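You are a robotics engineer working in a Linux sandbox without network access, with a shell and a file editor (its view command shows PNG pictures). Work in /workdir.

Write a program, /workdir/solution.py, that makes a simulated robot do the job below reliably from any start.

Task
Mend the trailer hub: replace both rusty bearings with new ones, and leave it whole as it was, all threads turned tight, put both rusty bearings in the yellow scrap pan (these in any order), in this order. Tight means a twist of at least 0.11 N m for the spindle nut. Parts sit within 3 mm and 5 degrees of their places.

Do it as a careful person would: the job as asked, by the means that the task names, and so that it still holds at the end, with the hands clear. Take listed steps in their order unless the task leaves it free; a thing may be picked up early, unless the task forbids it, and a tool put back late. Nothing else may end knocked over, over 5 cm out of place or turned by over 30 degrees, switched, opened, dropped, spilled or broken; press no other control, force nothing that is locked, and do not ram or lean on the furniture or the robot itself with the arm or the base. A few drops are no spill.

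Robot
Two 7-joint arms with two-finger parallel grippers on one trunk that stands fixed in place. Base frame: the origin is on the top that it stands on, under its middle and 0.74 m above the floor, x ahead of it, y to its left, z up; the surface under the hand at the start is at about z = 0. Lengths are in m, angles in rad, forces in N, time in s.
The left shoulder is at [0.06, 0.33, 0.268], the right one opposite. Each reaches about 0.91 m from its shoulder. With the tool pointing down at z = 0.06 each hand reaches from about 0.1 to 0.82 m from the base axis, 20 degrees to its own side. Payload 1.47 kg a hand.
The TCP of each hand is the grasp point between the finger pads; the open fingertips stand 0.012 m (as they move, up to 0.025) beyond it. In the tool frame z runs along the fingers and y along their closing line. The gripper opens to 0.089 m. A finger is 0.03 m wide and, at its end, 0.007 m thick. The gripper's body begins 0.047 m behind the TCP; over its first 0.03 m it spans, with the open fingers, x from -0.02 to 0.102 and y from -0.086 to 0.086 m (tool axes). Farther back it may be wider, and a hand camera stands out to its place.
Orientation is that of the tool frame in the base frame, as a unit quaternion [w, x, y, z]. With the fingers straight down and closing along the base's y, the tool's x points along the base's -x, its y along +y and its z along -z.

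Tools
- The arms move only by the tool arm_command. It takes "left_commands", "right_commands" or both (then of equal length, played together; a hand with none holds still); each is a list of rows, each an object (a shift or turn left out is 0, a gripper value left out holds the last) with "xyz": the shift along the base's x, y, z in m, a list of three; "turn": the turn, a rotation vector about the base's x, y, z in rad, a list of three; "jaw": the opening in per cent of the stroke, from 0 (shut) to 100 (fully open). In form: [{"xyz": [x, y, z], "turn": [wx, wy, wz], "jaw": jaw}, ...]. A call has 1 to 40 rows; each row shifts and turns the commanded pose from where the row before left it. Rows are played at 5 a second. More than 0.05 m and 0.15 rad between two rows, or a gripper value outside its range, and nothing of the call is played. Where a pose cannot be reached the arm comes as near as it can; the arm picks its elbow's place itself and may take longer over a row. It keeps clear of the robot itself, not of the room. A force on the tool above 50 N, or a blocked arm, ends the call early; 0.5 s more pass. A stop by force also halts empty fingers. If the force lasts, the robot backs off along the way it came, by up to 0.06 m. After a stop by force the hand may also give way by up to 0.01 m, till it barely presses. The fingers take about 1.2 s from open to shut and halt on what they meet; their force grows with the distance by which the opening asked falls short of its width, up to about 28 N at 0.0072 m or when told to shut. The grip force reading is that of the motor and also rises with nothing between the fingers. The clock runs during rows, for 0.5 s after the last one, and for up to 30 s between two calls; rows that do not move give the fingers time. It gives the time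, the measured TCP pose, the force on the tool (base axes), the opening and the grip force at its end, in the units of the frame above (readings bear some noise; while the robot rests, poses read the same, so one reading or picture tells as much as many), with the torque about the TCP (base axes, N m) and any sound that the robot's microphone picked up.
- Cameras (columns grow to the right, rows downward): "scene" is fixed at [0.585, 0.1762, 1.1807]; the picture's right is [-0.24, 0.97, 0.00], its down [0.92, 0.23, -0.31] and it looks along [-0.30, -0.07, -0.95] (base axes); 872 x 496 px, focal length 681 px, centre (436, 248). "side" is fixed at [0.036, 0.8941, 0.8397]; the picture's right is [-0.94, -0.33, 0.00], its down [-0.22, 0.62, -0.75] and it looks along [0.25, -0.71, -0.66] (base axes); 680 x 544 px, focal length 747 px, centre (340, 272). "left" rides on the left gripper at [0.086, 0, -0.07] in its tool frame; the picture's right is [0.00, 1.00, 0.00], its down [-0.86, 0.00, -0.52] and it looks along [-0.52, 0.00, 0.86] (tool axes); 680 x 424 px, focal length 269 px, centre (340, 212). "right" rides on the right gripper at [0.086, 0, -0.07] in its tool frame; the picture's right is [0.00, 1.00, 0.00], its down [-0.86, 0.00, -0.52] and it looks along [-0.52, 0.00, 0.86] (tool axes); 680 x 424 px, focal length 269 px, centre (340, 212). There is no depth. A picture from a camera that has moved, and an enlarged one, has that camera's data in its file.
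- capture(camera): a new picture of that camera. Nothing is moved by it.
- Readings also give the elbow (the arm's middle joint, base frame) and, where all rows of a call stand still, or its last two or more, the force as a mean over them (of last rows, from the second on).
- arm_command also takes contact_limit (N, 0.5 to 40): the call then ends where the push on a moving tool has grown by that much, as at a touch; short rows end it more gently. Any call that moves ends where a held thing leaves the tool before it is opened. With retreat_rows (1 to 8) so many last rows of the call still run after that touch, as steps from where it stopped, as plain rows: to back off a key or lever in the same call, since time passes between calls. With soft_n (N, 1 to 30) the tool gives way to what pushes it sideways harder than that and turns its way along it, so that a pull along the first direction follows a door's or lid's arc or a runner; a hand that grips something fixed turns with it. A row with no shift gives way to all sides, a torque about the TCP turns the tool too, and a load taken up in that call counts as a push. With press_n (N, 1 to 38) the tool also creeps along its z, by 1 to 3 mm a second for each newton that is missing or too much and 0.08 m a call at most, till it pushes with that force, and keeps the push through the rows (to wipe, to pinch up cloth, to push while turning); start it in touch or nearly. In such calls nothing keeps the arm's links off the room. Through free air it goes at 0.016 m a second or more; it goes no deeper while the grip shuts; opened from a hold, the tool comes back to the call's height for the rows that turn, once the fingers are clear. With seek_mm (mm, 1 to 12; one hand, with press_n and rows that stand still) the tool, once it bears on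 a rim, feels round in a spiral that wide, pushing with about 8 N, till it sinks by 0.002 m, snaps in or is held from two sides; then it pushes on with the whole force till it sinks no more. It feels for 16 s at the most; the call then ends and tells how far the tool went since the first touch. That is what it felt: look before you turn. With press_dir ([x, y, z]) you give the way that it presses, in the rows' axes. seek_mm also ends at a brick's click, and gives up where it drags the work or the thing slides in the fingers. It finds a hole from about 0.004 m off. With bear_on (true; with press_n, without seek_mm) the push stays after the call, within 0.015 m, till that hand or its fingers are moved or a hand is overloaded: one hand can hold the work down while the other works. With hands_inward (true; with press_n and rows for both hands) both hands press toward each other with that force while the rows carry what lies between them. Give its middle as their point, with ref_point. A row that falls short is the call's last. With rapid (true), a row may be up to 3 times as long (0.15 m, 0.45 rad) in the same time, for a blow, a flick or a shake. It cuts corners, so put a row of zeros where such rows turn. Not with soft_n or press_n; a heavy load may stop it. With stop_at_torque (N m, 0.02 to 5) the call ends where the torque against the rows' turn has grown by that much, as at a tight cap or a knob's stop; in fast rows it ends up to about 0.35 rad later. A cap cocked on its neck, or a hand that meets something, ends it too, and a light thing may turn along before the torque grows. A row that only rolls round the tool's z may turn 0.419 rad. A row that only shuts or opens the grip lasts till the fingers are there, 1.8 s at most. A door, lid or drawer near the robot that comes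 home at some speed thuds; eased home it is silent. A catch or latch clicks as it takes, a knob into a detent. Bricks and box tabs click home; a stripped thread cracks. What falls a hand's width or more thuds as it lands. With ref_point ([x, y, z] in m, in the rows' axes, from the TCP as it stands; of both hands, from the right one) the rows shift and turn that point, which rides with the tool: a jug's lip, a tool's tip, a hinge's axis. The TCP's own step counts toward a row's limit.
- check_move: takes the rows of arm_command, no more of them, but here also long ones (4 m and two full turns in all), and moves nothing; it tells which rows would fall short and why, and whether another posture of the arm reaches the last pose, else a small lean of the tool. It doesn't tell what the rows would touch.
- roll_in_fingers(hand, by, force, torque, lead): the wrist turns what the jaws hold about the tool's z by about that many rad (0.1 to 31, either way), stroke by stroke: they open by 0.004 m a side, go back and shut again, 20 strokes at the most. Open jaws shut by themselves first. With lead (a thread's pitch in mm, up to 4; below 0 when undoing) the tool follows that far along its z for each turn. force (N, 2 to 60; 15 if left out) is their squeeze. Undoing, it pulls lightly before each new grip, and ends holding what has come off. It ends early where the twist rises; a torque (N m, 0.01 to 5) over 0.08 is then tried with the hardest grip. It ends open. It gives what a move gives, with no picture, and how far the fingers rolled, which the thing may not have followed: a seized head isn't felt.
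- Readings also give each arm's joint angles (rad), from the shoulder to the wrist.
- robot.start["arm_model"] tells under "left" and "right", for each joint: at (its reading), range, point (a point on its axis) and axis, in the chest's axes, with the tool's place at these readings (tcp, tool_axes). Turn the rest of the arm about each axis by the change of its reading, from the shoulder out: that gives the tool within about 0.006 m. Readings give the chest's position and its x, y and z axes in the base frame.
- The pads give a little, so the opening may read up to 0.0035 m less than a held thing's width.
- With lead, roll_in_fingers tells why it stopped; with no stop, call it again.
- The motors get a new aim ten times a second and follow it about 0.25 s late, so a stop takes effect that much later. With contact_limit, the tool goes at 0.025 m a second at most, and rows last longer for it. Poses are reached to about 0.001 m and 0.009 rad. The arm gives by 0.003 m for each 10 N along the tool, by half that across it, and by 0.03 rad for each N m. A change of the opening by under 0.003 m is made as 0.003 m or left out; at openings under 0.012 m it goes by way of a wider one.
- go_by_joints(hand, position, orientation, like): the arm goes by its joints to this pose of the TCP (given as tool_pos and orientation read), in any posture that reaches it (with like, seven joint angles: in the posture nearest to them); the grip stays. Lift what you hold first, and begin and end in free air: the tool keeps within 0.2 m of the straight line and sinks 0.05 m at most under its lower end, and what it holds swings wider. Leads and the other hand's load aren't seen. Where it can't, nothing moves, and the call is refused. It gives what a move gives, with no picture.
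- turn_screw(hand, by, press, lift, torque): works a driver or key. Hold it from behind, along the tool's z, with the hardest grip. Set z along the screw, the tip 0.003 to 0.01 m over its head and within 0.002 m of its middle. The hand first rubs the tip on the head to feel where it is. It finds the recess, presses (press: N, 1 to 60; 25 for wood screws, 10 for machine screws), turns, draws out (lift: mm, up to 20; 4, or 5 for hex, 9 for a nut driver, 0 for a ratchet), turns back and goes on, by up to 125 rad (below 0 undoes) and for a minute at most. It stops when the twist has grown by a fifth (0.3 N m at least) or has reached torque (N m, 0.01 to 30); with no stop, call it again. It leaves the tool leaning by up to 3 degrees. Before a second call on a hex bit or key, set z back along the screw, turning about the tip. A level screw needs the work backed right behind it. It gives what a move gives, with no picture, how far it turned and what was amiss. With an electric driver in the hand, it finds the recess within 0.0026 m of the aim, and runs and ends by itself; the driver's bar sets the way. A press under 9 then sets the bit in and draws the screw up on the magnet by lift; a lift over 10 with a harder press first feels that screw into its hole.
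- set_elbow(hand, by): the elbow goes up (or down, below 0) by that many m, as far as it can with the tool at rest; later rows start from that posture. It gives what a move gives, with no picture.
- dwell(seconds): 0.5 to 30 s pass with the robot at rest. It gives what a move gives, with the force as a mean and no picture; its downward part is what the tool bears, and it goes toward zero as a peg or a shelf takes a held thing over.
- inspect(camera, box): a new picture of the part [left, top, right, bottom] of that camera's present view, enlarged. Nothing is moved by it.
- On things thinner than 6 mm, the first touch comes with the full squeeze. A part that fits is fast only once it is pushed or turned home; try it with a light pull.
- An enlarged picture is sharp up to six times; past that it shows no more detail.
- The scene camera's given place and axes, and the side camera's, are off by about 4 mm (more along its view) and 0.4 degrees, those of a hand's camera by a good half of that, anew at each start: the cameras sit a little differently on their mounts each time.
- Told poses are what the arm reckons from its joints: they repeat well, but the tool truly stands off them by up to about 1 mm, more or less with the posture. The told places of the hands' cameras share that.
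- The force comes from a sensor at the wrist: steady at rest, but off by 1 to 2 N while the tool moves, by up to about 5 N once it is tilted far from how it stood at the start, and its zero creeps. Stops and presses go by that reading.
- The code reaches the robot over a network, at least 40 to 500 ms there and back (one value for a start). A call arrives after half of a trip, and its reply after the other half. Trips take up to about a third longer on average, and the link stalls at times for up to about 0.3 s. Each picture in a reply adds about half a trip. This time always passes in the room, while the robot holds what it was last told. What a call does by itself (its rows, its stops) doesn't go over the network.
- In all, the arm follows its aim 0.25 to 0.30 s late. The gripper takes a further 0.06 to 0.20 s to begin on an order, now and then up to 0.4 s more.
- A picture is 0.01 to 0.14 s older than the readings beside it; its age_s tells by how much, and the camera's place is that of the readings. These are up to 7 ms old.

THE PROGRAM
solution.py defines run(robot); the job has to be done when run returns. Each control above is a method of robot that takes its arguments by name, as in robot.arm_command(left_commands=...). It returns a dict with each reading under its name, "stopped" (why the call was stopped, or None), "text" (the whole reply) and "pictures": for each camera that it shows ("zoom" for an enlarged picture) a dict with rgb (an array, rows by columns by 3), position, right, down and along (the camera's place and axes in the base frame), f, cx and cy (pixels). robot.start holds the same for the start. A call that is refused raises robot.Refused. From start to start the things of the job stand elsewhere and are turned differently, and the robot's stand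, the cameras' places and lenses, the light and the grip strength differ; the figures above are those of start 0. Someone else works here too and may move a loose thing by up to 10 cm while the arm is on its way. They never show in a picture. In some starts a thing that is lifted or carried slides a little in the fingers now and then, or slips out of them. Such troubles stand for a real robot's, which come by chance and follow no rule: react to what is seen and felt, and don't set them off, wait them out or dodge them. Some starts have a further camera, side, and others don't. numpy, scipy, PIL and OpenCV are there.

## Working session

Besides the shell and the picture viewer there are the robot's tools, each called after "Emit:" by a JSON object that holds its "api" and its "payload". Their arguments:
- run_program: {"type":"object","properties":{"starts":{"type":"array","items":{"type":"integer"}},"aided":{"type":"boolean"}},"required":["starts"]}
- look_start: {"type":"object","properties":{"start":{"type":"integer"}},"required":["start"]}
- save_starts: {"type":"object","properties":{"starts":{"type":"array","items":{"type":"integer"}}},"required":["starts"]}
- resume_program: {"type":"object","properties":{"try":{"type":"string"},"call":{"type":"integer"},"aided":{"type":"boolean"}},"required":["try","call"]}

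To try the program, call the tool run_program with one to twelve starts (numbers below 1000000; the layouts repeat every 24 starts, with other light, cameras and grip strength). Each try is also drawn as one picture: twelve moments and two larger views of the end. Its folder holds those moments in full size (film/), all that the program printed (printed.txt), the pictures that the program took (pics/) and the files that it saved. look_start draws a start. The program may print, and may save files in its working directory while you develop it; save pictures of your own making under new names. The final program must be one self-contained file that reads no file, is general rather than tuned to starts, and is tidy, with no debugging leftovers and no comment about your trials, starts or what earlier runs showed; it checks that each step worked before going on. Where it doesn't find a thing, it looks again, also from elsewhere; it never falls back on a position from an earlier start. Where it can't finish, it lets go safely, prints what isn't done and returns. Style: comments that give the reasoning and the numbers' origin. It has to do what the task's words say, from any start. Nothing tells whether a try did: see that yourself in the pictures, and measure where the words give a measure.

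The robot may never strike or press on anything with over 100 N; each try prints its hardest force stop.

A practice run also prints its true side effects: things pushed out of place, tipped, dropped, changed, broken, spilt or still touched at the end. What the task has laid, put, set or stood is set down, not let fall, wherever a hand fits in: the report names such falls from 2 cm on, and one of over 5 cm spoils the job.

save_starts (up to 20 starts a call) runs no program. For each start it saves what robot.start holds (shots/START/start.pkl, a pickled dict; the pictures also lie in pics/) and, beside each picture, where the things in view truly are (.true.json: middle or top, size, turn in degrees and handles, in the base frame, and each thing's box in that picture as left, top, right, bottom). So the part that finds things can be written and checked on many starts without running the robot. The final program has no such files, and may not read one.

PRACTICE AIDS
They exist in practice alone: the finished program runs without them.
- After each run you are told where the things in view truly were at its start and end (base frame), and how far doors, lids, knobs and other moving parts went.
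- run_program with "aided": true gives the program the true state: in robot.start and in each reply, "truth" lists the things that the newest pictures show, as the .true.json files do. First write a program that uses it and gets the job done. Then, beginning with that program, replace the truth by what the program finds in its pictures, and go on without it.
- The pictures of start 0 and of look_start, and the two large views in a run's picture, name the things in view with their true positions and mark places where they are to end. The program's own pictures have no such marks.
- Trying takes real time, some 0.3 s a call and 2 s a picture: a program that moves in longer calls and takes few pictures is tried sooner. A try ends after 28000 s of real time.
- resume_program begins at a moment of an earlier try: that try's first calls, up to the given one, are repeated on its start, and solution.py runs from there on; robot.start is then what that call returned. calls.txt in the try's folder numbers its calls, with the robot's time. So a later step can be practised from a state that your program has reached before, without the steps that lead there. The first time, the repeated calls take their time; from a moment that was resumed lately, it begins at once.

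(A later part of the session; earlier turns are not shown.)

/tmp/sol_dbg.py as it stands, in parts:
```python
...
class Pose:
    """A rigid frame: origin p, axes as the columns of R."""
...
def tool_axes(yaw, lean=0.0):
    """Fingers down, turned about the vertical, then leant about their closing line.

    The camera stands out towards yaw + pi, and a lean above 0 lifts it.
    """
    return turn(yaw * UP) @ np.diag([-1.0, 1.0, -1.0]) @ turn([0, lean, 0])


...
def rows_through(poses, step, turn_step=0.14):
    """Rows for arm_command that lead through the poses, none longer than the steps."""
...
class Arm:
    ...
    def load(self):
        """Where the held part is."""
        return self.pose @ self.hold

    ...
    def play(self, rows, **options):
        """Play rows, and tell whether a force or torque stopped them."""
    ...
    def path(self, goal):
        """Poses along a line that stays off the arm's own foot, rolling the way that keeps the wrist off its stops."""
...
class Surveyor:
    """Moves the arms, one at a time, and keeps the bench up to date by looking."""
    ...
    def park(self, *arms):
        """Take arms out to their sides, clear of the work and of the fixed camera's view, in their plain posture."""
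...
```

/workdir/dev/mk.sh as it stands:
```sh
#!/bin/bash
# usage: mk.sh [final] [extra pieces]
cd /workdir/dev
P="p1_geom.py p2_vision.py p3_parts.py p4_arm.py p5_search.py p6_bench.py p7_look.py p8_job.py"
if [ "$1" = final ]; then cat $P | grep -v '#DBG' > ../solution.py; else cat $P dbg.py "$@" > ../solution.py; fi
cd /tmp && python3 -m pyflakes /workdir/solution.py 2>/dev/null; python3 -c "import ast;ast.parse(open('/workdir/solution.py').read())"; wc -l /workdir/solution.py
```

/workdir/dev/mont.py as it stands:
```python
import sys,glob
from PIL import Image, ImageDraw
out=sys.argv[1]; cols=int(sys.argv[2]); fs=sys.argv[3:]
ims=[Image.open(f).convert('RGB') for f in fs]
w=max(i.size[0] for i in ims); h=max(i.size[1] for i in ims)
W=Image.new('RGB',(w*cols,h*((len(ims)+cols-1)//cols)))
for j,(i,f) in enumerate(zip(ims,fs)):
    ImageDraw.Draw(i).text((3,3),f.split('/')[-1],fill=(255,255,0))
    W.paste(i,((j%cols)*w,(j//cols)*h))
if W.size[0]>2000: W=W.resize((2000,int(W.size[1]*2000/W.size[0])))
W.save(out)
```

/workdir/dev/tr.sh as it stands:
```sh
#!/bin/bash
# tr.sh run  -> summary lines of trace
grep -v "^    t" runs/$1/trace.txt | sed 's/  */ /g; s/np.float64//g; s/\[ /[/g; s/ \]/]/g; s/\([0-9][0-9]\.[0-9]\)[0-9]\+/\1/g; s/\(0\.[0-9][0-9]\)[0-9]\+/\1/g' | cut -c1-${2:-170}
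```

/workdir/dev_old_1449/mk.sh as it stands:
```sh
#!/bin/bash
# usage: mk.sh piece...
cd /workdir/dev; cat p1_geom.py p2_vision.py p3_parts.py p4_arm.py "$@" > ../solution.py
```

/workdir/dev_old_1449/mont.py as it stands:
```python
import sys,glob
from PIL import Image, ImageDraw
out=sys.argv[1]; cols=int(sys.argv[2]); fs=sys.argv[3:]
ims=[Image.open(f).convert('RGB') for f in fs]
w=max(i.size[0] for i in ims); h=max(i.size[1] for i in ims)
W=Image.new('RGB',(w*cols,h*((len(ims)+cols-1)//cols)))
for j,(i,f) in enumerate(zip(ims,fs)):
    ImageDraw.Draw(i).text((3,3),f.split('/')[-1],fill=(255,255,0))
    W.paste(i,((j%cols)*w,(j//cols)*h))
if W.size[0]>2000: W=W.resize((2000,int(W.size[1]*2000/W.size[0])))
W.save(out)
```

View /tmp/m.png

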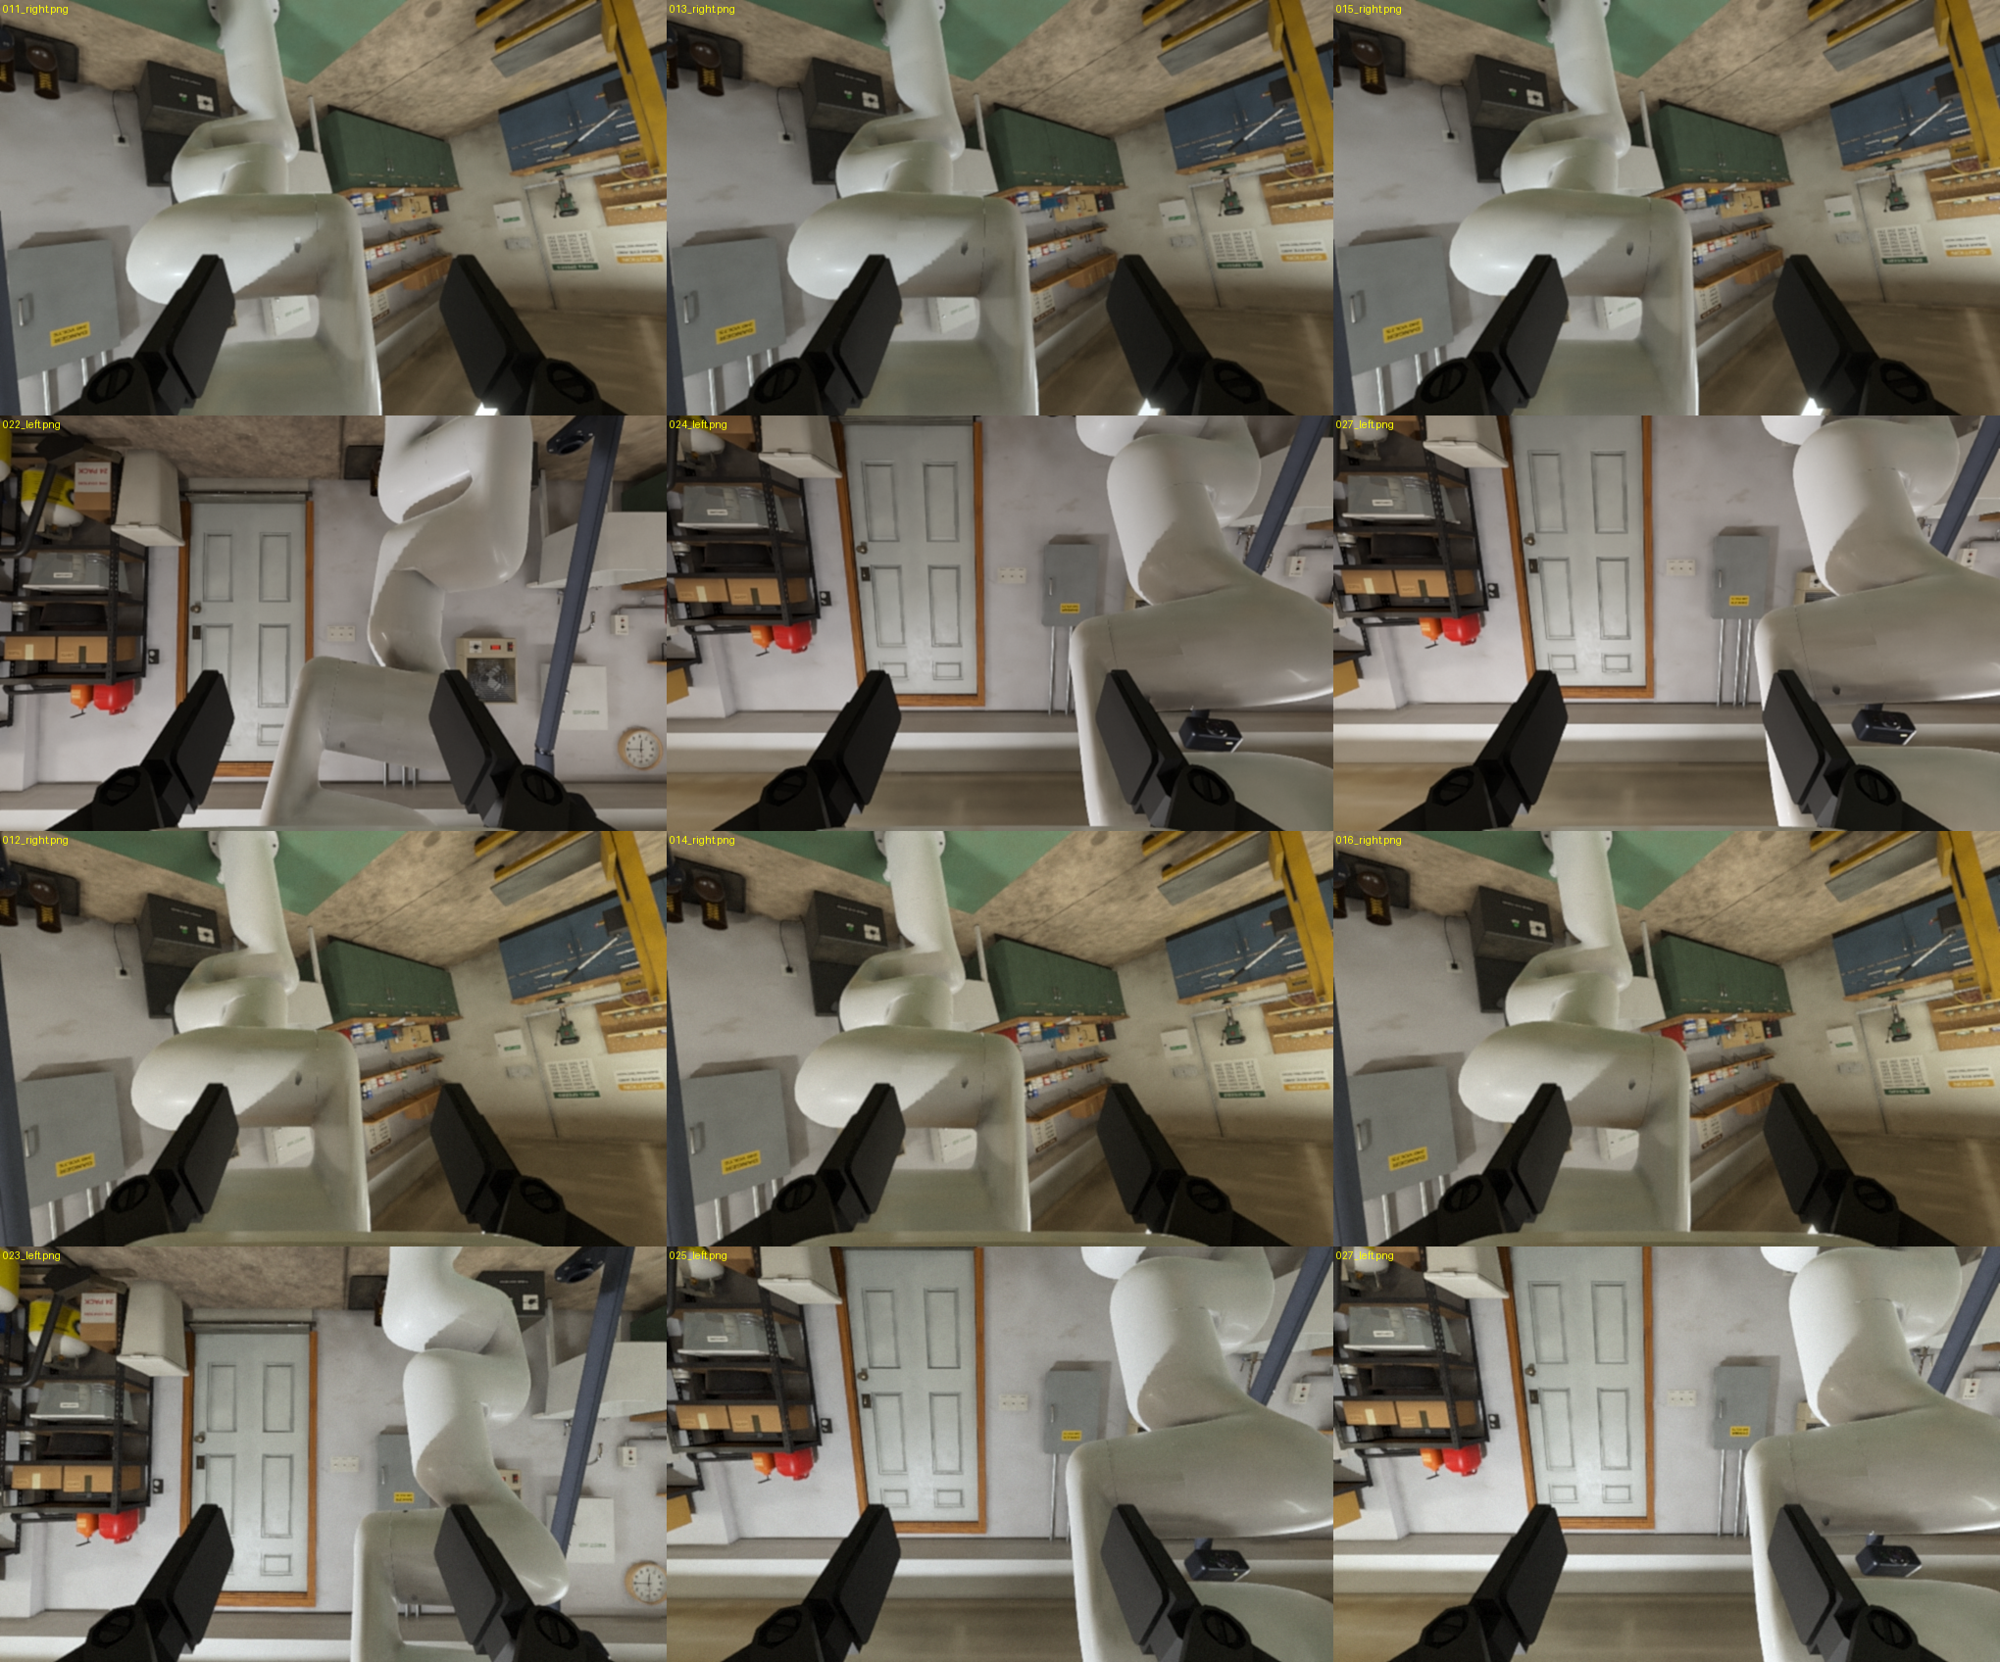

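```bash
cd /workdir; cat > /tmp/ex.py <<'E'


def run(robot):
    s=Surveyor(robot)
    s.park(*s.arms)
    L,R=s.arms
    for p,yaw,lean in (([0.42,-0.1,0.45],np.pi+0.9,1.2),([0.45,0.0,0.5],np.pi+0.9,1.9),([0.62,-0.1,0.5],np.pi+1.3,1.9)):
        try:
            g=Pose(p,tool_axes(yaw,lean))
            R.play(rows_through(R.path(g),0.025))
        except Trouble as e: print(e)
        robot.capture(camera='right')
    s.park(R)
    for p,yaw,lean in (([0.42,0.7,0.45],np.pi,1.2),([0.45,0.75,0.5],np.pi-0.3,1.9),([0.36,0.6,0.55],np.pi-0.3,1.9)):
        try:
            g=Pose(p,tool_axes(yaw,lean))
            L.play(rows_through(L.path(g),0.025),contact_limit=10)
        except Trouble as e: print(e)
        robot.capture(camera='left')
E
cd dev; ./mk.sh /tmp/ex.py
```

```text
1818 /workdir/solution.py
```

Emit:
{"api": "run_program", "payload": {"starts": [35,0]}}

```text
start 35: the program ran to its end; ended at 50 s after 21 calls; force stops 0; side effects: none; picture: runs/030_start35/film.png
truly, at the start (base frame, m): new blue bearing middle [0.254, -0.128, 0.026], turned -29.0 degrees; new blue bearing middle [0.16, -0.234, 0.019], turned 76.0 degrees; hub body middle [0.24, 0.25, 0.1], turned -90.0 degrees; dust cap middle [0.24, 0.25, 0.144], turned -90.0 degrees; yellow scrap pan inside top [0.54, -0.27, 0.004], turned -90.0 degrees; hub board middle [0.28, 0.0, 0.009], turned -90.0 degrees; yellow scrap pan middle [0.54, -0.27, 0.014], turned -90.0 degrees; hub leaflet middle [0.559, 0.22, 0.133], turned -97.0 degrees
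truly, at the end (base frame, m): new blue bearing middle [0.254, -0.128, 0.026], turned -29.0 degrees; new blue bearing middle [0.16, -0.234, 0.019], turned 76.0 degrees; hub body middle [0.24, 0.25, 0.1], turned -90.0 degrees; dust cap middle [0.24, 0.25, 0.144], turned -90.0 degrees; yellow scrap pan inside top [0.54, -0.27, 0.004], turned -90.0 degrees
truly, parts that move: charger switch turns from 0 (shut) to 50 (open) degrees: -0 at the start, -0 to -0 on the way, -0 at the end

start 0: the program ran to its end; ended at 53 s after 21 calls; force stops 0; side effects: none; picture: runs/030_start0/film.png
truly, at the start (base frame, m): new blue bearing middle [0.226, 0.197, 0.026], turned -138.0 degrees; new blue bearing middle [0.308, -0.186, 0.024], turned 92.0 degrees; hub body middle [0.24, 0.35, 0.1], turned -90.0 degrees; dust cap middle [0.24, 0.35, 0.144], turned -90.0 degrees; yellow scrap pan inside top [0.54, -0.17, 0.004], turned -90.0 degrees; hub leaflet middle [0.546, 0.211, 0.133], turned -100.0 degrees; axle stand middle [0.24, 0.35, 0.085], turned -90.0 degrees; hub board middle [0.28, 0.1, 0.009], turned -90.0 degrees
truly, at the end (base frame, m): new blue bearing middle [0.226, 0.197, 0.026], turned -138.0 degrees; new blue bearing middle [0.308, -0.186, 0.024], turned 92.0 degrees; hub body middle [0.24, 0.35, 0.1], turned -90.0 degrees; dust cap middle [0.24, 0.35, 0.144], turned -90.0 degrees; yellow scrap pan inside top [0.54, -0.17, 0.004], turned -90.0 degrees
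truly, parts that move: charger switch turns from 0 (shut) to 50 (open) degrees: -0 at the start, -0 to -0 on the way, -0 at the end
```

```bash
cd /workdir; python3 dev/mont.py /tmp/m.png 3 $(ls runs/030_start35/pics/*.png | tail -6) $(ls runs/030_start0/pics/*.png | tail -6)
```

```text
(no output)
```

View /tmp/m.png

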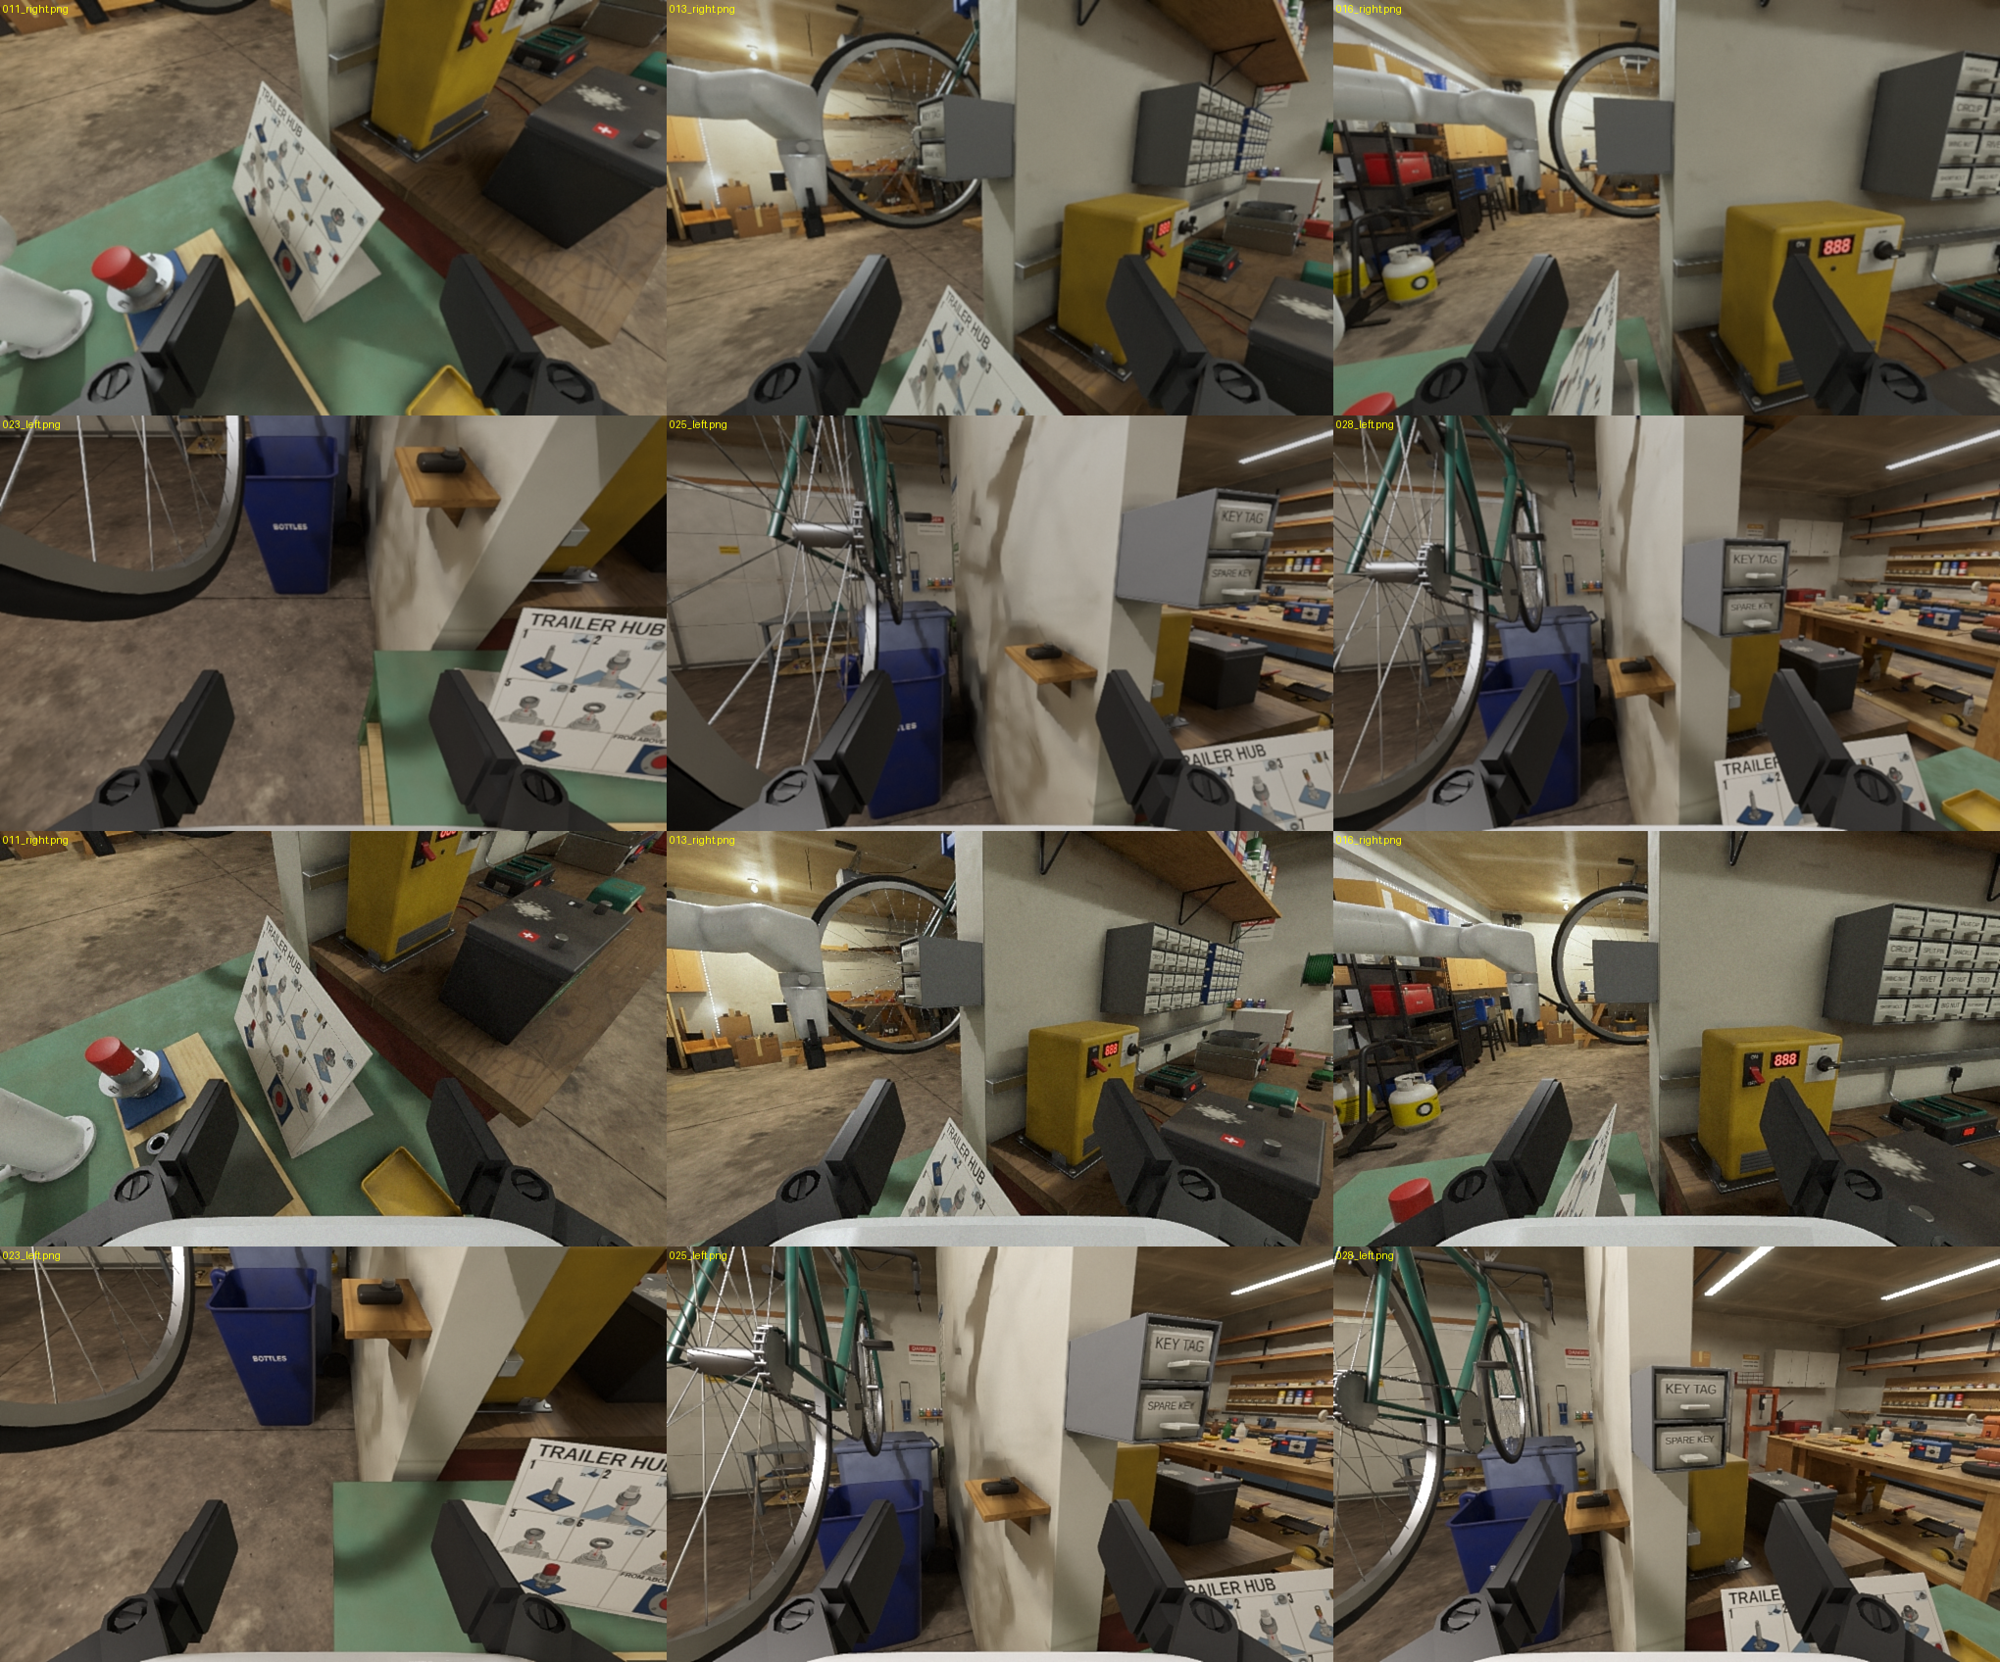

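```bash
cd /workdir; cat > /tmp/tri.py <<'E'
import json,glob,numpy as np
np.set_printoptions(precision=3,suppress=True)
def cam(run,i):
    f=sorted(glob.glob(f'runs/{run}/pics/*.png'))[-6:][i]
    j=json.load(open(f[:-4]+'.json')); return j
def ray(run,i,u,v):
    j=cam(run,i); s=680/666.7
    u=(u-666.7*(i%3))*s; v=(v-415.5*(i//3)-(831 if run.endswith('start0') else 0))*s
    d=np.array(j['along'])+np.array(j['right'])*(u-j['cx'])/j['f']+np.array(j['down'])*(v-j['cy'])/j['f']
    return np.array(j['position']),d/np.linalg.norm(d)
def tri(run,name,obs):
    A=np.zeros((3,3));b=np.zeros(3);rs=[ray(run,*o) for o in obs]
    for p,d in rs: P=np.eye(3)-np.outer(d,d);A+=P;b+=P@p
    x=np.linalg.solve(A,b); print(run,name,x,[round(np.linalg.norm(np.cross(x-p,d)),3) for p,d in rs])
def plane(run,name,o,ax,val):
    p,d=ray(run,*o); print(run,name,p+d*(val-p[ax])/d[ax])
r='030_start35'
tri(r,'front top -y',[(1,946,97),(2,1594,99),(4,1279,492),(5,1787,541)])
tri(r,'front bot -y',[(1,947,180),(2,1597,173),(4,1272,604),(5,1783,634)])
tri(r,'front top +y',[(4,1216,488),(5,1724,539),(1,920,103)])
tri(r,'back top -y',[(1,1012,102),(2,1673,100)])
tri(r,'bike hub',[(4,850,535),(5,1420,570)])
plane(r,'table corner',(3,374,651),2,0)
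for o in [(1,814,110),(1,825,190),(1,880,226)]: plane(r,'wheel',o,1,0.93)
tri(r,'battery top corner',[(0,523,125),(1,1278,293)])
r='030_start0'
tri(r,'front top -y',[(1,921,937),(2,1592,940),(4,1220,1318),(5,1733,1368)])
tri(r,'front bot -y',[(1,921,1007),(2,1596,1002),(4,1205,1440),(5,1729,1471)])
tri(r,'front top +y',[(4,1148,1314),(5,1652,1366),(1,901,942)])
tri(r,'back top -y',[(1,981,942),(2,1657,942)])
tri(r,'bike hub',[(4,752,1360),(5,1350,1405)])
plane(r,'table corner',(3,333,1482),2,0)
for o in [(1,814,945),(1,830,1020),(1,880,1052)]: plane(r,'wheel',o,1,0.97)
tri(r,'battery top corner',[(0,470,937),(1,1153,1141)])
E
python3 /tmp/tri.py
```

```text
030_start35 front top -y [0.604 0.338 0.645] [np.float64(0.002), np.float64(0.003), np.float64(0.002), np.float64(0.004)]
030_start35 front bot -y [0.597 0.334 0.509] [np.float64(0.004), np.float64(0.005), np.float64(0.008), np.float64(0.007)]
030_start35 front top +y [0.606 0.442 0.646] [np.float64(0.001), np.float64(0.003), np.float64(0.004)]
030_start35 back top -y [0.752 0.342 0.653] [np.float64(0.001), np.float64(0.001)]
030_start35 bike hub [0.769 0.862 0.599] [np.float64(0.002), np.float64(0.002)]
030_start35 table corner [0.727 0.602 0.   ]
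030_start35 wheel [0.476 0.93  0.681]
030_start35 wheel [0.475 0.93  0.439]
030_start35 wheel [0.628 0.93  0.292]
030_start35 battery top corner [ 0.578 -0.078  0.474] [np.float64(0.019), np.float64(0.019)]
030_start0 front top -y [0.603 0.432 0.645] [np.float64(0.002), np.float64(0.002), np.float64(0.004), np.float64(0.002)]
030_start0 front bot -y [0.597 0.433 0.508] [np.float64(0.004), np.float64(0.007), np.float64(0.003), np.float64(0.008)]
030_start0 front top +y [0.603 0.542 0.644] [np.float64(0.002), np.float64(0.002), np.float64(0.002)]
030_start0 back top -y [0.746 0.439 0.647] [np.float64(0.0), np.float64(0.0)]
030_start0 bike hub [0.809 0.977 0.597] [np.float64(0.008), np.float64(0.008)]
030_start0 table corner [0.726 0.7   0.   ]
030_start0 wheel [0.477 0.97  0.675]
030_start0 wheel [0.492 0.97  0.437]
030_start0 wheel [0.637 0.97  0.301]
030_start0 battery top corner [1.179 0.193 0.105] [np.float64(0.005), np.float64(0.005)]
```

```bash
cd /workdir; n=$(grep -n "STEP fitting the spindle nut" runs/027_start30/trace.txt | cut -d: -f1); sed -n "$n,\$p" runs/027_start30/trace.txt | sed 's/ j\[.*\]  *\(\[.stops so far[^]]*\]\)\?$//; s/  */ /g' | cut -c1-210 | head -90
```

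```text
sed: -e expression #1, char 1: unknown command: ','
```

```bash
cd /workdir; dev/tr.sh 027_start30 150 | grep -v "SIGHTING\|CHOSE\|check\|TURNED" | tail -120 | head -100
```

```text
STEP finding the hub, the board and the pan
FIXTURE PLATE [0.24 0.25 -0.] -0.00
FIXTURE BOARD [0.28 0. -0.] 0.00
FIXTURE PAN [0.53 -0.27 0.] -0.00
FIXTURE LEAFLET [0.51 0.20 -0.] -0.12
CALIBRATED right [280.8 -3.456 -0.04] -0.00 [-2.102 -1.242 -4.719 -0.14 -4.242 -1.202] 0.81
CALIBRATED left [238.5 249.8 -0.03] 0.00 [-0.23 1.898 -1.605 -0.02 0.24 0.24] 0.68
 TRUTH new blue bearing (0.18, -0.32, 0.02) 75.0 0
 TRUTH new blue bearing (0.31, -0.21, 0.02) -128.0 0
 TRUTH hub body (0.24, 0.25, 0.1) -90.0 0
 TRUTH dust cap (0.24, 0.25, 0.14) -90.0 0
 TRUTH yellow scrap pan inside (0.54, -0.27, 0.00) -90.0 None
 TRUTH axle stand (0.24, 0.25, 0.08) -90.0 0
 TRUTH hub board (0.28, 0.0, 0.00) -90.0 0
 TRUTH hub leaflet (0.55, 0.20, 0.13) -97.0 0
STEP finding the new inner bearing
EXAMINED new inner bearing [283.3 173.3 49.9] [279.6 183.2 34.8] tilt 1.278 score 0.07 rust 0.0
EXAMINED new inner bearing [363.3 128.5 34.0] [360.4 123.8 3.828] tilt 1.304 score 0.12 rust 0.0
EXAMINED new inner bearing [186.8 142.0 35.3] [183.5 147.8 12.2] tilt 1.154 score 0.08 rust 0.0
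EXAMINED new inner bearing [195.3 104.4 36.4] [209.7 124.9 62.2] tilt 1.428 score 0.04 rust 0.0
 JOINTS left [0.51 0.35 0.43] [-0.46 -0.20 0.31 1.714 0.16 1.435 -0.55]
EXAMINED new inner bearing [314.1 -216.0 30.8] [314.7 -215.7 24.1] tilt 0.00 score 0.64 rust 0.0
 TRUTH yellow scrap pan (0.54, -0.27, 0.01) -90.0 0
STEP finding the new outer bearing
EXAMINED new outer bearing [283.3 173.3 49.9] [285.2 192.9 4.993] tilt 1.281 score 0.3 rust 0.0
EXAMINED new outer bearing [198.6 91.4 38.4] [213.7 93.7 53.3] tilt 1.122 score 0.02 rust 0.0
 JOINTS left [0.64 0.28 0.33] [-0.74 0.34 0.98 1.525 -0.26 1.244 -0.52]
EXAMINED new outer bearing [187.0 141.8 35.2] [196.4 148.7 24.1] tilt 1.534 score 0.05 rust 0.0
 JOINTS left [0.42 0.6 0.4] [-0.67 -0.06 0.03 1.616 0.00 1.592 -0.65]
EXAMINED new outer bearing [225.6 -320.5 36.4] [194.0 -318.3 33.9] tilt 1.379 score 0.15 rust 0.0
 JOINTS left [0.41 0.6 0.4] [-0.69 -0.06 0.04 1.623 0.00 1.587 -0.64]
EXAMINED new outer bearing [294.0 303.4 44.2] [289.1 318.2 35.9] tilt 1.522 score 0.07 rust 0.0
EXAMINED new outer bearing [212.8 186.2 44.5] [196.4 168.0 61.8] tilt 1.34 score 0.21 rust 0.0
EXAMINED new outer bearing [200.4 113.3 38.5] [225.8 132.4 31.0] tilt 1.095 score 0.09 rust 0.0
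EXAMINED new outer bearing [575.6 -328.3 25.2] [578.3 -346.0 4.471] tilt 1.118 score 0.09 rust 0.0
EXAMINED new outer bearing [572.1 -214.8 27.6] [573.8 -206.9 6.478] tilt 0.75 score 0.05 rust 0.0
EXAMINED new outer bearing [505.9 -219.5 25.7] [494.3 -216.6 9.342] tilt 1.57 score 0.09 rust 0.0
EXAMINED new outer bearing [378.8 146.3 36.6] [372.5 119.0 29.9] tilt 1.423 score 0.08 rust 0.0
EXAMINED new outer bearing [195.8 -134.4 36.1] [191.3 -121.3 25.4] tilt 1.243 score 0.09 rust 0.0
EXAMINED new outer bearing [459.8 10.7 19.4] [451.8 6.119 6.847] tilt 1.333 score 0.11 rust 0.0
EXAMINED new outer bearing [449.6 106.7 20.1] [466.5 111.0 25.2] tilt 0.24 score 0.17 rust 0.32
EXAMINED new outer bearing [187.0 -346.5 19.9] [187.7 -326.3 25.2] tilt 0.00 score 0.79 rust 0.0
STEP taking the dust cap off
STAND [238.4 249.8] 0.69 [('dust cap', (144.0), -0.01, 0.82)]
PULL 2.7 0.0
PULL 6.8 0.6
PULL 12.5 0.7
PULL 14.5 0.7
PULL 17.8 0.7
PULL 0.2 8.9
HOLD dust cap [0.18 0.98 -0.19] 0.71 tilt 0.00 at [237.2 248.8 187.6]
 TRUTH hub body (0.24, 0.24, 0.1) -90.0 0
 TRUTH thrust washer (0.24, 0.25, 0.14) -90.0 0
 TRUTH dust cap (0.23, 0.24, 0.18) -90.0 0
 TRUTH rusty bearing (0.24, 0.25, 0.12) -90.0 0
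CONFIRM dust cap [342.2 16.9 42.3] [-0.19 0.40 0.30] 0.74
 TRUTH spindle nut (0.24, 0.25, 0.15) -90.0 0
 TRUTH dust cap (0.34, 0.01, 0.04) -89.0 0
STEP taking the spindle nut off
 JOINTS left [0.41 0.60 0.4] [-0.63 -0.06 -0.01 1.621 -0.00 1.588 -0.64]
STAND [238.7 250.2] 0.38 [('spindle nut', (151.0), 0.03, 0.53)]
STAND [237.7 250.6] 0.28 [('spindle nut', (159.0), 0.73, 0.64)]
ON THREAD? 0.70
TROUBLE the spindle nut left the fingers
 TRUTH hub body (0.23, 0.24, 0.1) -90.0 0
 TRUTH thrust washer (0.23, 0.25, 0.14) -90.0 0
 TRUTH spindle nut (0.23, 0.25, 0.15) -49.0 0
 TRUTH rusty bearing (0.23, 0.25, 0.12) -90.0 0
 TRUTH axle stand (0.23, 0.25, 0.08) -90.0 0
STAND [238.0 250.2] 0.42 [('washer', (140.0), -0.01, 0.43)]
ON SPINDLE? spindle nut 0.34
EXAMINED spindle nut [203.2 116.3 34.6] [202.2 128.1 45.7] tilt 1.397 score 0.08 rust 0.0
EXAMINED spindle nut [202.9 183.8 42.8] [195.6 160.9 25.0] tilt 0.88 score 0.08 rust 0.0
EXAMINED spindle nut [291.1 176.0 42.1] [281.9 178.9 11.8] tilt 1.555 score 0.23 rust 0.0
EXAMINED spindle nut [189.4 157.1 31.7] [187.5 186.1 19.7] tilt 0.61 score 0.11 rust 0.0
EXAMINED spindle nut [305.9 331.9 29.8] [290.4 320.5 39.9] tilt 1.531 score 0.1 rust 0.0
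EXAMINED spindle nut [372.0 116.6 29.5] [370.1 119.4 2.412] tilt 1.493 score 0.18 rust 0.0
EXAMINED spindle nut [377.1 324.4 33.9] [373.8 334.8 -1.441] tilt 1.485 score 0.08 rust 0.0
EXAMINED spindle nut [187.2 334.8 30.9] [175.6 317.9 9.658] tilt 0.95 score 0.12 rust 0.0
 JOINTS left [0.41 0.60 0.4] [-0.66 -0.06 0.00 1.621 0.00 1.587 -0.65]
EXAMINED spindle nut [219.8 -323.6 32.4] [194.9 -316.8 46.4] tilt 1.473 score 0.22 rust 0.0
EXAMINED spindle nut [191.1 -133.0 31.9] [189.3 -126.5 22.4] tilt 1.254 score 0.15 rust 0.0
```

```bash
cd /workdir; n=$(grep -n "ON THREAD" runs/027_start30/trace.txt | head -1| cut -d: -f1); sed -n "$((n-16)),$((n+16))p" runs/027_start30/trace.txt | sed 's/ j\[[^]]*\]//; s/.stops so far[^N]*N.//; s/  */ /g' | cut -c1-250; dev/tr.sh 027_start30 | grep -n "SIGHT" | head -30; ls runs/027_start30/pics | head -60 | tr '\n' ' '
```

```text
 t1114/1291 l n1 d[ 0.1 -0.2 0. ] w-0.00 [10] -> [238.8 249.9 178.2] hd0.80 F[-0.3 -0.7 -0.3] T0.02 w45.2 []
 t1116/1292 l n1 d[0 0 0] w0.00 31.5 -> [238.7 250.1 178.2] hd0.81 F[ 0. -0.6 -0.1] T0.04 w31.4 []
 t1120/1302 l n16 d[0. 0. 1.] w3.14 [0.3] -> [238.7 249.9 179.5] hd-2.34 F[-0.3 -0.4 0.1] T0.02 w31.4 []
TURNED 2.97 159.0 False [ 0. -0.4 0.4] 0.02
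 t1121/1303 l n1 d[0 0 0] w0.00 45.0 -> [238.7 249.9 179.5] hd-2.34 F[-0.6 -0.3 -0.4] T0.02 w45.2 []
 t1123/1304 l n5 d[0. 0. 0.] w-1.23 -> [238.8 250.2 179.4] hd2.71 F[-0.4 -0.1 -0.2] T0.03 w45.2 []
 t1123/1305 l n1 d[-0. 0. -0.4] w0.00 [10] -> [238.8 250.2 179.6] hd2.71 F[-0.1 -0.2 -0.1] T0.02 w45.2 []
 t1124/1305 l n1 d[-0. 0. -0.5] w0.00 [10] -> [238.5 250.1 178.4] hd2.72 F[-0.3 -0.2 -0.3] T0.02 w45.2 []
STAND [237.732 250.667] 0.28 [('spindle nut', np.float64(159.0), 0.73, 0.64)]
 t1129/1311 l n2 d[0. 0. 0.] w0.09 -> [238.6 250.1 178.5] hd2.81 F[-0.3 -0.1 -0.1] T0.03 w45.2 []
 t1130/1312 l n1 d[-0.4 0.3 0.1] w0.01 [10] -> [238.6 250.2 178.5] hd2.82 F[-0.2 -0.3 -0.1] T0.03 w45.2 []
 t1130/1312 l n1 d[-0.4 0.2 0.1] w0.00 [10] -> [237.6 250.5 178.5] hd2.83 F[-0.5 -0.2 0. ] T0.02 w45.2 []
 t1132/1313 l n3 d[0 0 0] w0.00 -> [237.7 250.5 178.5] hd2.83 F[-0.5 -0.2 -0.1] T0.02 w45.2 []
 t1133/1315 l n1 d[0 0 0] w0.00 0.0 -> [237.7 250.5 178.5] hd2.83 F[-0.3 -0.2 -0.1] T0.03 w30.0 []
 t1134/1318 l n3 d[0 0 0] w0.00 -> [237.7 250.5 178.5] hd2.83 F[-0.3 -0.2 0.1] T0.02 w30.0 []
 t1136/1322 l n4 d[0. 0. 3.] w0.00 -> [237.6 250.6 181.1] hd2.83 F[-0.6 -0.2 -0.8] T0.03 w30.0 []
ON THREAD? 0.7000000000000001
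 t1137/1324 l n3 d[0. 0. 8.9] w0.00 [10] -> [237.5 250.6 190.7] hd2.83 F[-0.5 -0.2 -0.8] T0.02 w30.0 []
 CHOSE left [0.341 0.156 0.042] yaw 2.83 tilt 0.0 cost 0.41
 t1139/1326 l n14 d[103.6 -94.1 -76.3] w-0.00 -> [258.2 232.1 202.1] hd2.83 F[-0.6 -0.2 -0.3] T0.03 w0.0 [, 'stopped in row 5 (left hand): the held thing left the tool; the commanded pose is now the measured one']
TROUBLE the spindle nut left the fingers
 TRUTH hub body (0.239, 0.249, 0.1) -90.0 0
 TRUTH thrust washer (0.239, 0.25, 0.14) -90.0 0
 TRUTH spindle nut (0.239, 0.25, 0.159) -49.0 0
 TRUTH rusty bearing (0.239, 0.25, 0.128) -90.0 0
 TRUTH axle stand (0.239, 0.25, 0.085) -90.0 0
 t1140/1328 l n1 d[0 0 0] w0.00 45.0 -> [258.3 232.2 201.9] hd2.83 F[-0.4 -0.3 -0.4] T0.03 w44.6 []
 t1142/1329 l n5 d[-20.6 18.5 6.5] w-0.11 -> [237.7 250.3 209.1] hd2.72 F[-0.3 0. -0.5] T0.03 w44.6 []
 t1143/1330 l n1 d[ 0. 0.4 -9.1] w0.00 [8] -> [237.5 251.2 199.9] hd2.72 F[-0.5 -0.2 -0.3] T0.02 w44.6 []
STAND [238.076 250.236] 0.42 [('washer', np.float64(140.0), -0.01, 0.43)]
ON SPINDLE? spindle nut 0.34980303
 t1152/1338 l n26 d[182.5 348.8 200.1] w0.42 -> [419.7 600.5 399.7] hd-3.14 F[-0.3 -0.3 0.2] T0.02 w44.6 []
 SIGHTING spindle nut False [375.743 326.653 33.726] 1.21 0.39
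17: SIGHTING new inner bearing False [283.3 173.3 49.9] 1.3 0.72
21: SIGHTING new inner bearing False [283.1 176.3 45.0] 1.83 0.57
22: SIGHTING new inner bearing False [361.1 118.6 37.8] 1.34 0.33
23: SIGHTING new inner bearing False [204.7 -128.0 32.4] 1.65 0.33
24: SIGHTING new inner bearing False [205.5 -128.4 37.5] 1.5 0.33
25: SIGHTING new inner bearing False [286.2 175.9 40.9] 0.43 0.26
26: SIGHTING new inner bearing False [360.8 -128.6 37.3] 1.49 0.38
27: SIGHTING new inner bearing False [360.8 -128.6 37.3] 1.65 0.38
28: SIGHTING new inner bearing False [372.4 -116.9 37.6] 1.61 0.36
29: SIGHTING new inner bearing False [599.4 -3.986 22.8] 1.4 0.34
30: SIGHTING new inner bearing False [599.8 -3.028 17.6] 1.74 0.31
31: SIGHTING new inner bearing False [188.0 -320.0 30.8] 0.15 0.62
38: SIGHTING new inner bearing False [294.6 308.6 45.1] 1.49 0.32
39: SIGHTING new inner bearing False [370.7 323.8 36.9] 1.22 0.29
40: SIGHTING new inner bearing False [575.5 -347.1 25.2] 1.5 0.33
41: SIGHTING new inner bearing False [497.5 -216.8 24.1] 1.53 0.31
42: SIGHTING new inner bearing False [382.3 -326.6 35.6] 1.61 0.3
43: SIGHTING new inner bearing False [585.6 -317.6 26.8] 1.46 0.29
44: SIGHTING new inner bearing False [370.5 325.9 31.0] 1.22 0.35
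45: SIGHTING new inner bearing False [361.0 118.6 37.8] 1.34 0.32
46: SIGHTING new inner bearing False [370.6 323.7 36.9] 1.22 0.3
47: SIGHTING new inner bearing False [372.7 106.7 37.7] 1.53 0.28
48: SIGHTING new inner bearing False [372.7 106.7 37.7] 1.62 0.28
49: SIGHTING new inner bearing False [188.0 -320.0 30.5] 0.15 0.63
50: SIGHTING new inner bearing False [188.1 -320.1 24.0] 0.01 0.62
51: SIGHTING new inner bearing False [188.0 -320.0 30.6] 0.16 0.62
52: SIGHTING new inner bearing False [205.4 -128.4 37.3] 1.65 0.35
53: SIGHTING new inner bearing False [205.4 -128.4 37.3] 1.5 0.35
54: SIGHTING new inner bearing False [294.6 308.3 45.3] 1.65 0.33
55: SIGHTING new inner bearing False [294.3 308.9 43.8] 1.49 0.33
000_left.json 000_left.png 000_right.json 000_right.png 000_scene.json 000_scene.png 000_side.json 000_side.png 001_left.json 001_left.png 002_right.json 002_right.png 012_left.json 012_left.png 018_right.json 018_right.png 022_zoom.json 022_zoom.png 025_zoom.json 025_zoom.png 027_zoom.json 027_zoom.png 034_zoom.json 034_zoom.png 037_zoom.json 037_zoom.png 039_zoom.json 039_zoom.png 040_scene.json 040_scene.png 044_zoom.json 044_zoom.png 049_zoom.json 049_zoom.png 052_zoom.json 052_zoom.png 057_zoom.json 057_zoom.png 058_zoom.json 058_zoom.png 059_zoom.json 059_zoom.png 066_zoom.json 066_zoom.png 076_zoom.json 076_zoom.png 077_zoom.json 077_zoom.png 078_zoom.json 078_zoom.png 079_zoom.json 079_zoom.png 081_zoom.json 081_zoom.png 082_zoom.json 082_zoom.png 083_zoom.json 083_zoom.png 084_zoom.json 084_zoom.png 
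```

```bash
cd /workdir; grep -n "" runs/027_start30/calls.txt | awk '$2>1120 && $2<1156' | grep -v arm_command; ls runs/027_start30/pics/*.png | awk -F/ '{print $4}' | sed -n '60,200p' | tr '\n' ' '
```

```text
486:486 1124.2 s inspect
495:495 1137.4 s check_move
497:497 1138.9 s capture
499:499 1140.4 s capture
502:502 1143.2 s inspect
503:503 1146.2 s check_move
505:505 1152.2 s inspect
159_scene.png 163_zoom.png 168_zoom.png 171_zoom.png 174_zoom.png 175_zoom.png 177_zoom.png 182_zoom.png 192_zoom.png 193_zoom.png 194_zoom.png 195_zoom.png 196_zoom.png 198_zoom.png 199_zoom.png 200_zoom.png 201_zoom.png 202_zoom.png 203_zoom.png 204_zoom.png 205_zoom.png 206_zoom.png 207_zoom.png 208_zoom.png 209_zoom.png 211_zoom.png 212_zoom.png 213_zoom.png 214_zoom.png 215_zoom.png 216_zoom.png 217_zoom.png 222_zoom.png 226_zoom.png 229_zoom.png 233_zoom.png 237_zoom.png 243_zoom.png 248_zoom.png 251_zoom.png 254_zoom.png 259_zoom.png 266_zoom.png 273_zoom.png 277_zoom.png 280_zoom.png 284_zoom.png 287_zoom.png 290_zoom.png 293_zoom.png 300_zoom.png 304_zoom.png 307_zoom.png 311_zoom.png 314_zoom.png 317_zoom.png 320_zoom.png 327_zoom.png 331_zoom.png 334_zoom.png 338_zoom.png 342_zoom.png 345_zoom.png 348_zoom.png 355_zoom.png 361_zoom.png 364_zoom.png 369_zoom.png 375_zoom.png 381_zoom.png 387_zoom.png 394_zoom.png 398_zoom.png 401_zoom.png 407_zoom.png 412_zoom.png 415_zoom.png 416_scene.png 421_zoom.png 438_zoom.png 439_left.png 456_zoom.png 457_scene.png 462_zoom.png 537_zoom.png 548_scene.png 550_scene.png 553_zoom.png 556_zoom.png 557_zoom.png 558_zoom.png 559_zoom.png 560_zoom.png 561_zoom.png 562_zoom.png 563_zoom.png 564_zoom.png 565_zoom.png 566_zoom.png 568_zoom.png 569_zoom.png 570_zoom.png 571_zoom.png 572_zoom.png 573_zoom.png 574_zoom.png 575_zoom.png 576_zoom.png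 577_zoom.png 578_zoom.png 579_zoom.png 580_zoom.png 581_zoom.png 583_zoom.png 584_zoom.png 585_zoom.png 589_zoom.png 593_zoom.png 597_zoom.png 601_zoom.png 605_zoom.png 609_zoom.png 613_zoom.png 616_zoom.png 620_zoom.png 624_zoom.png 627_zoom.png 630_zoom.png 635_zoom.png 639_zoom.png 642_zoom.png 646_zoom.png 650_zoom.png 654_zoom.png 658_zoom.png 661_zoom.png 665_zoom.png 669_zoom.png 673_zoom.png 676_zoom.png 680_zoom.png 
```

```bash
cd /workdir/runs/027_start30/pics; python3 ../../../dev/mont.py /tmp/m.png 2 040_scene.png 462_zoom.png 537_zoom.png 553_zoom.png
```

```text
(no output)
```

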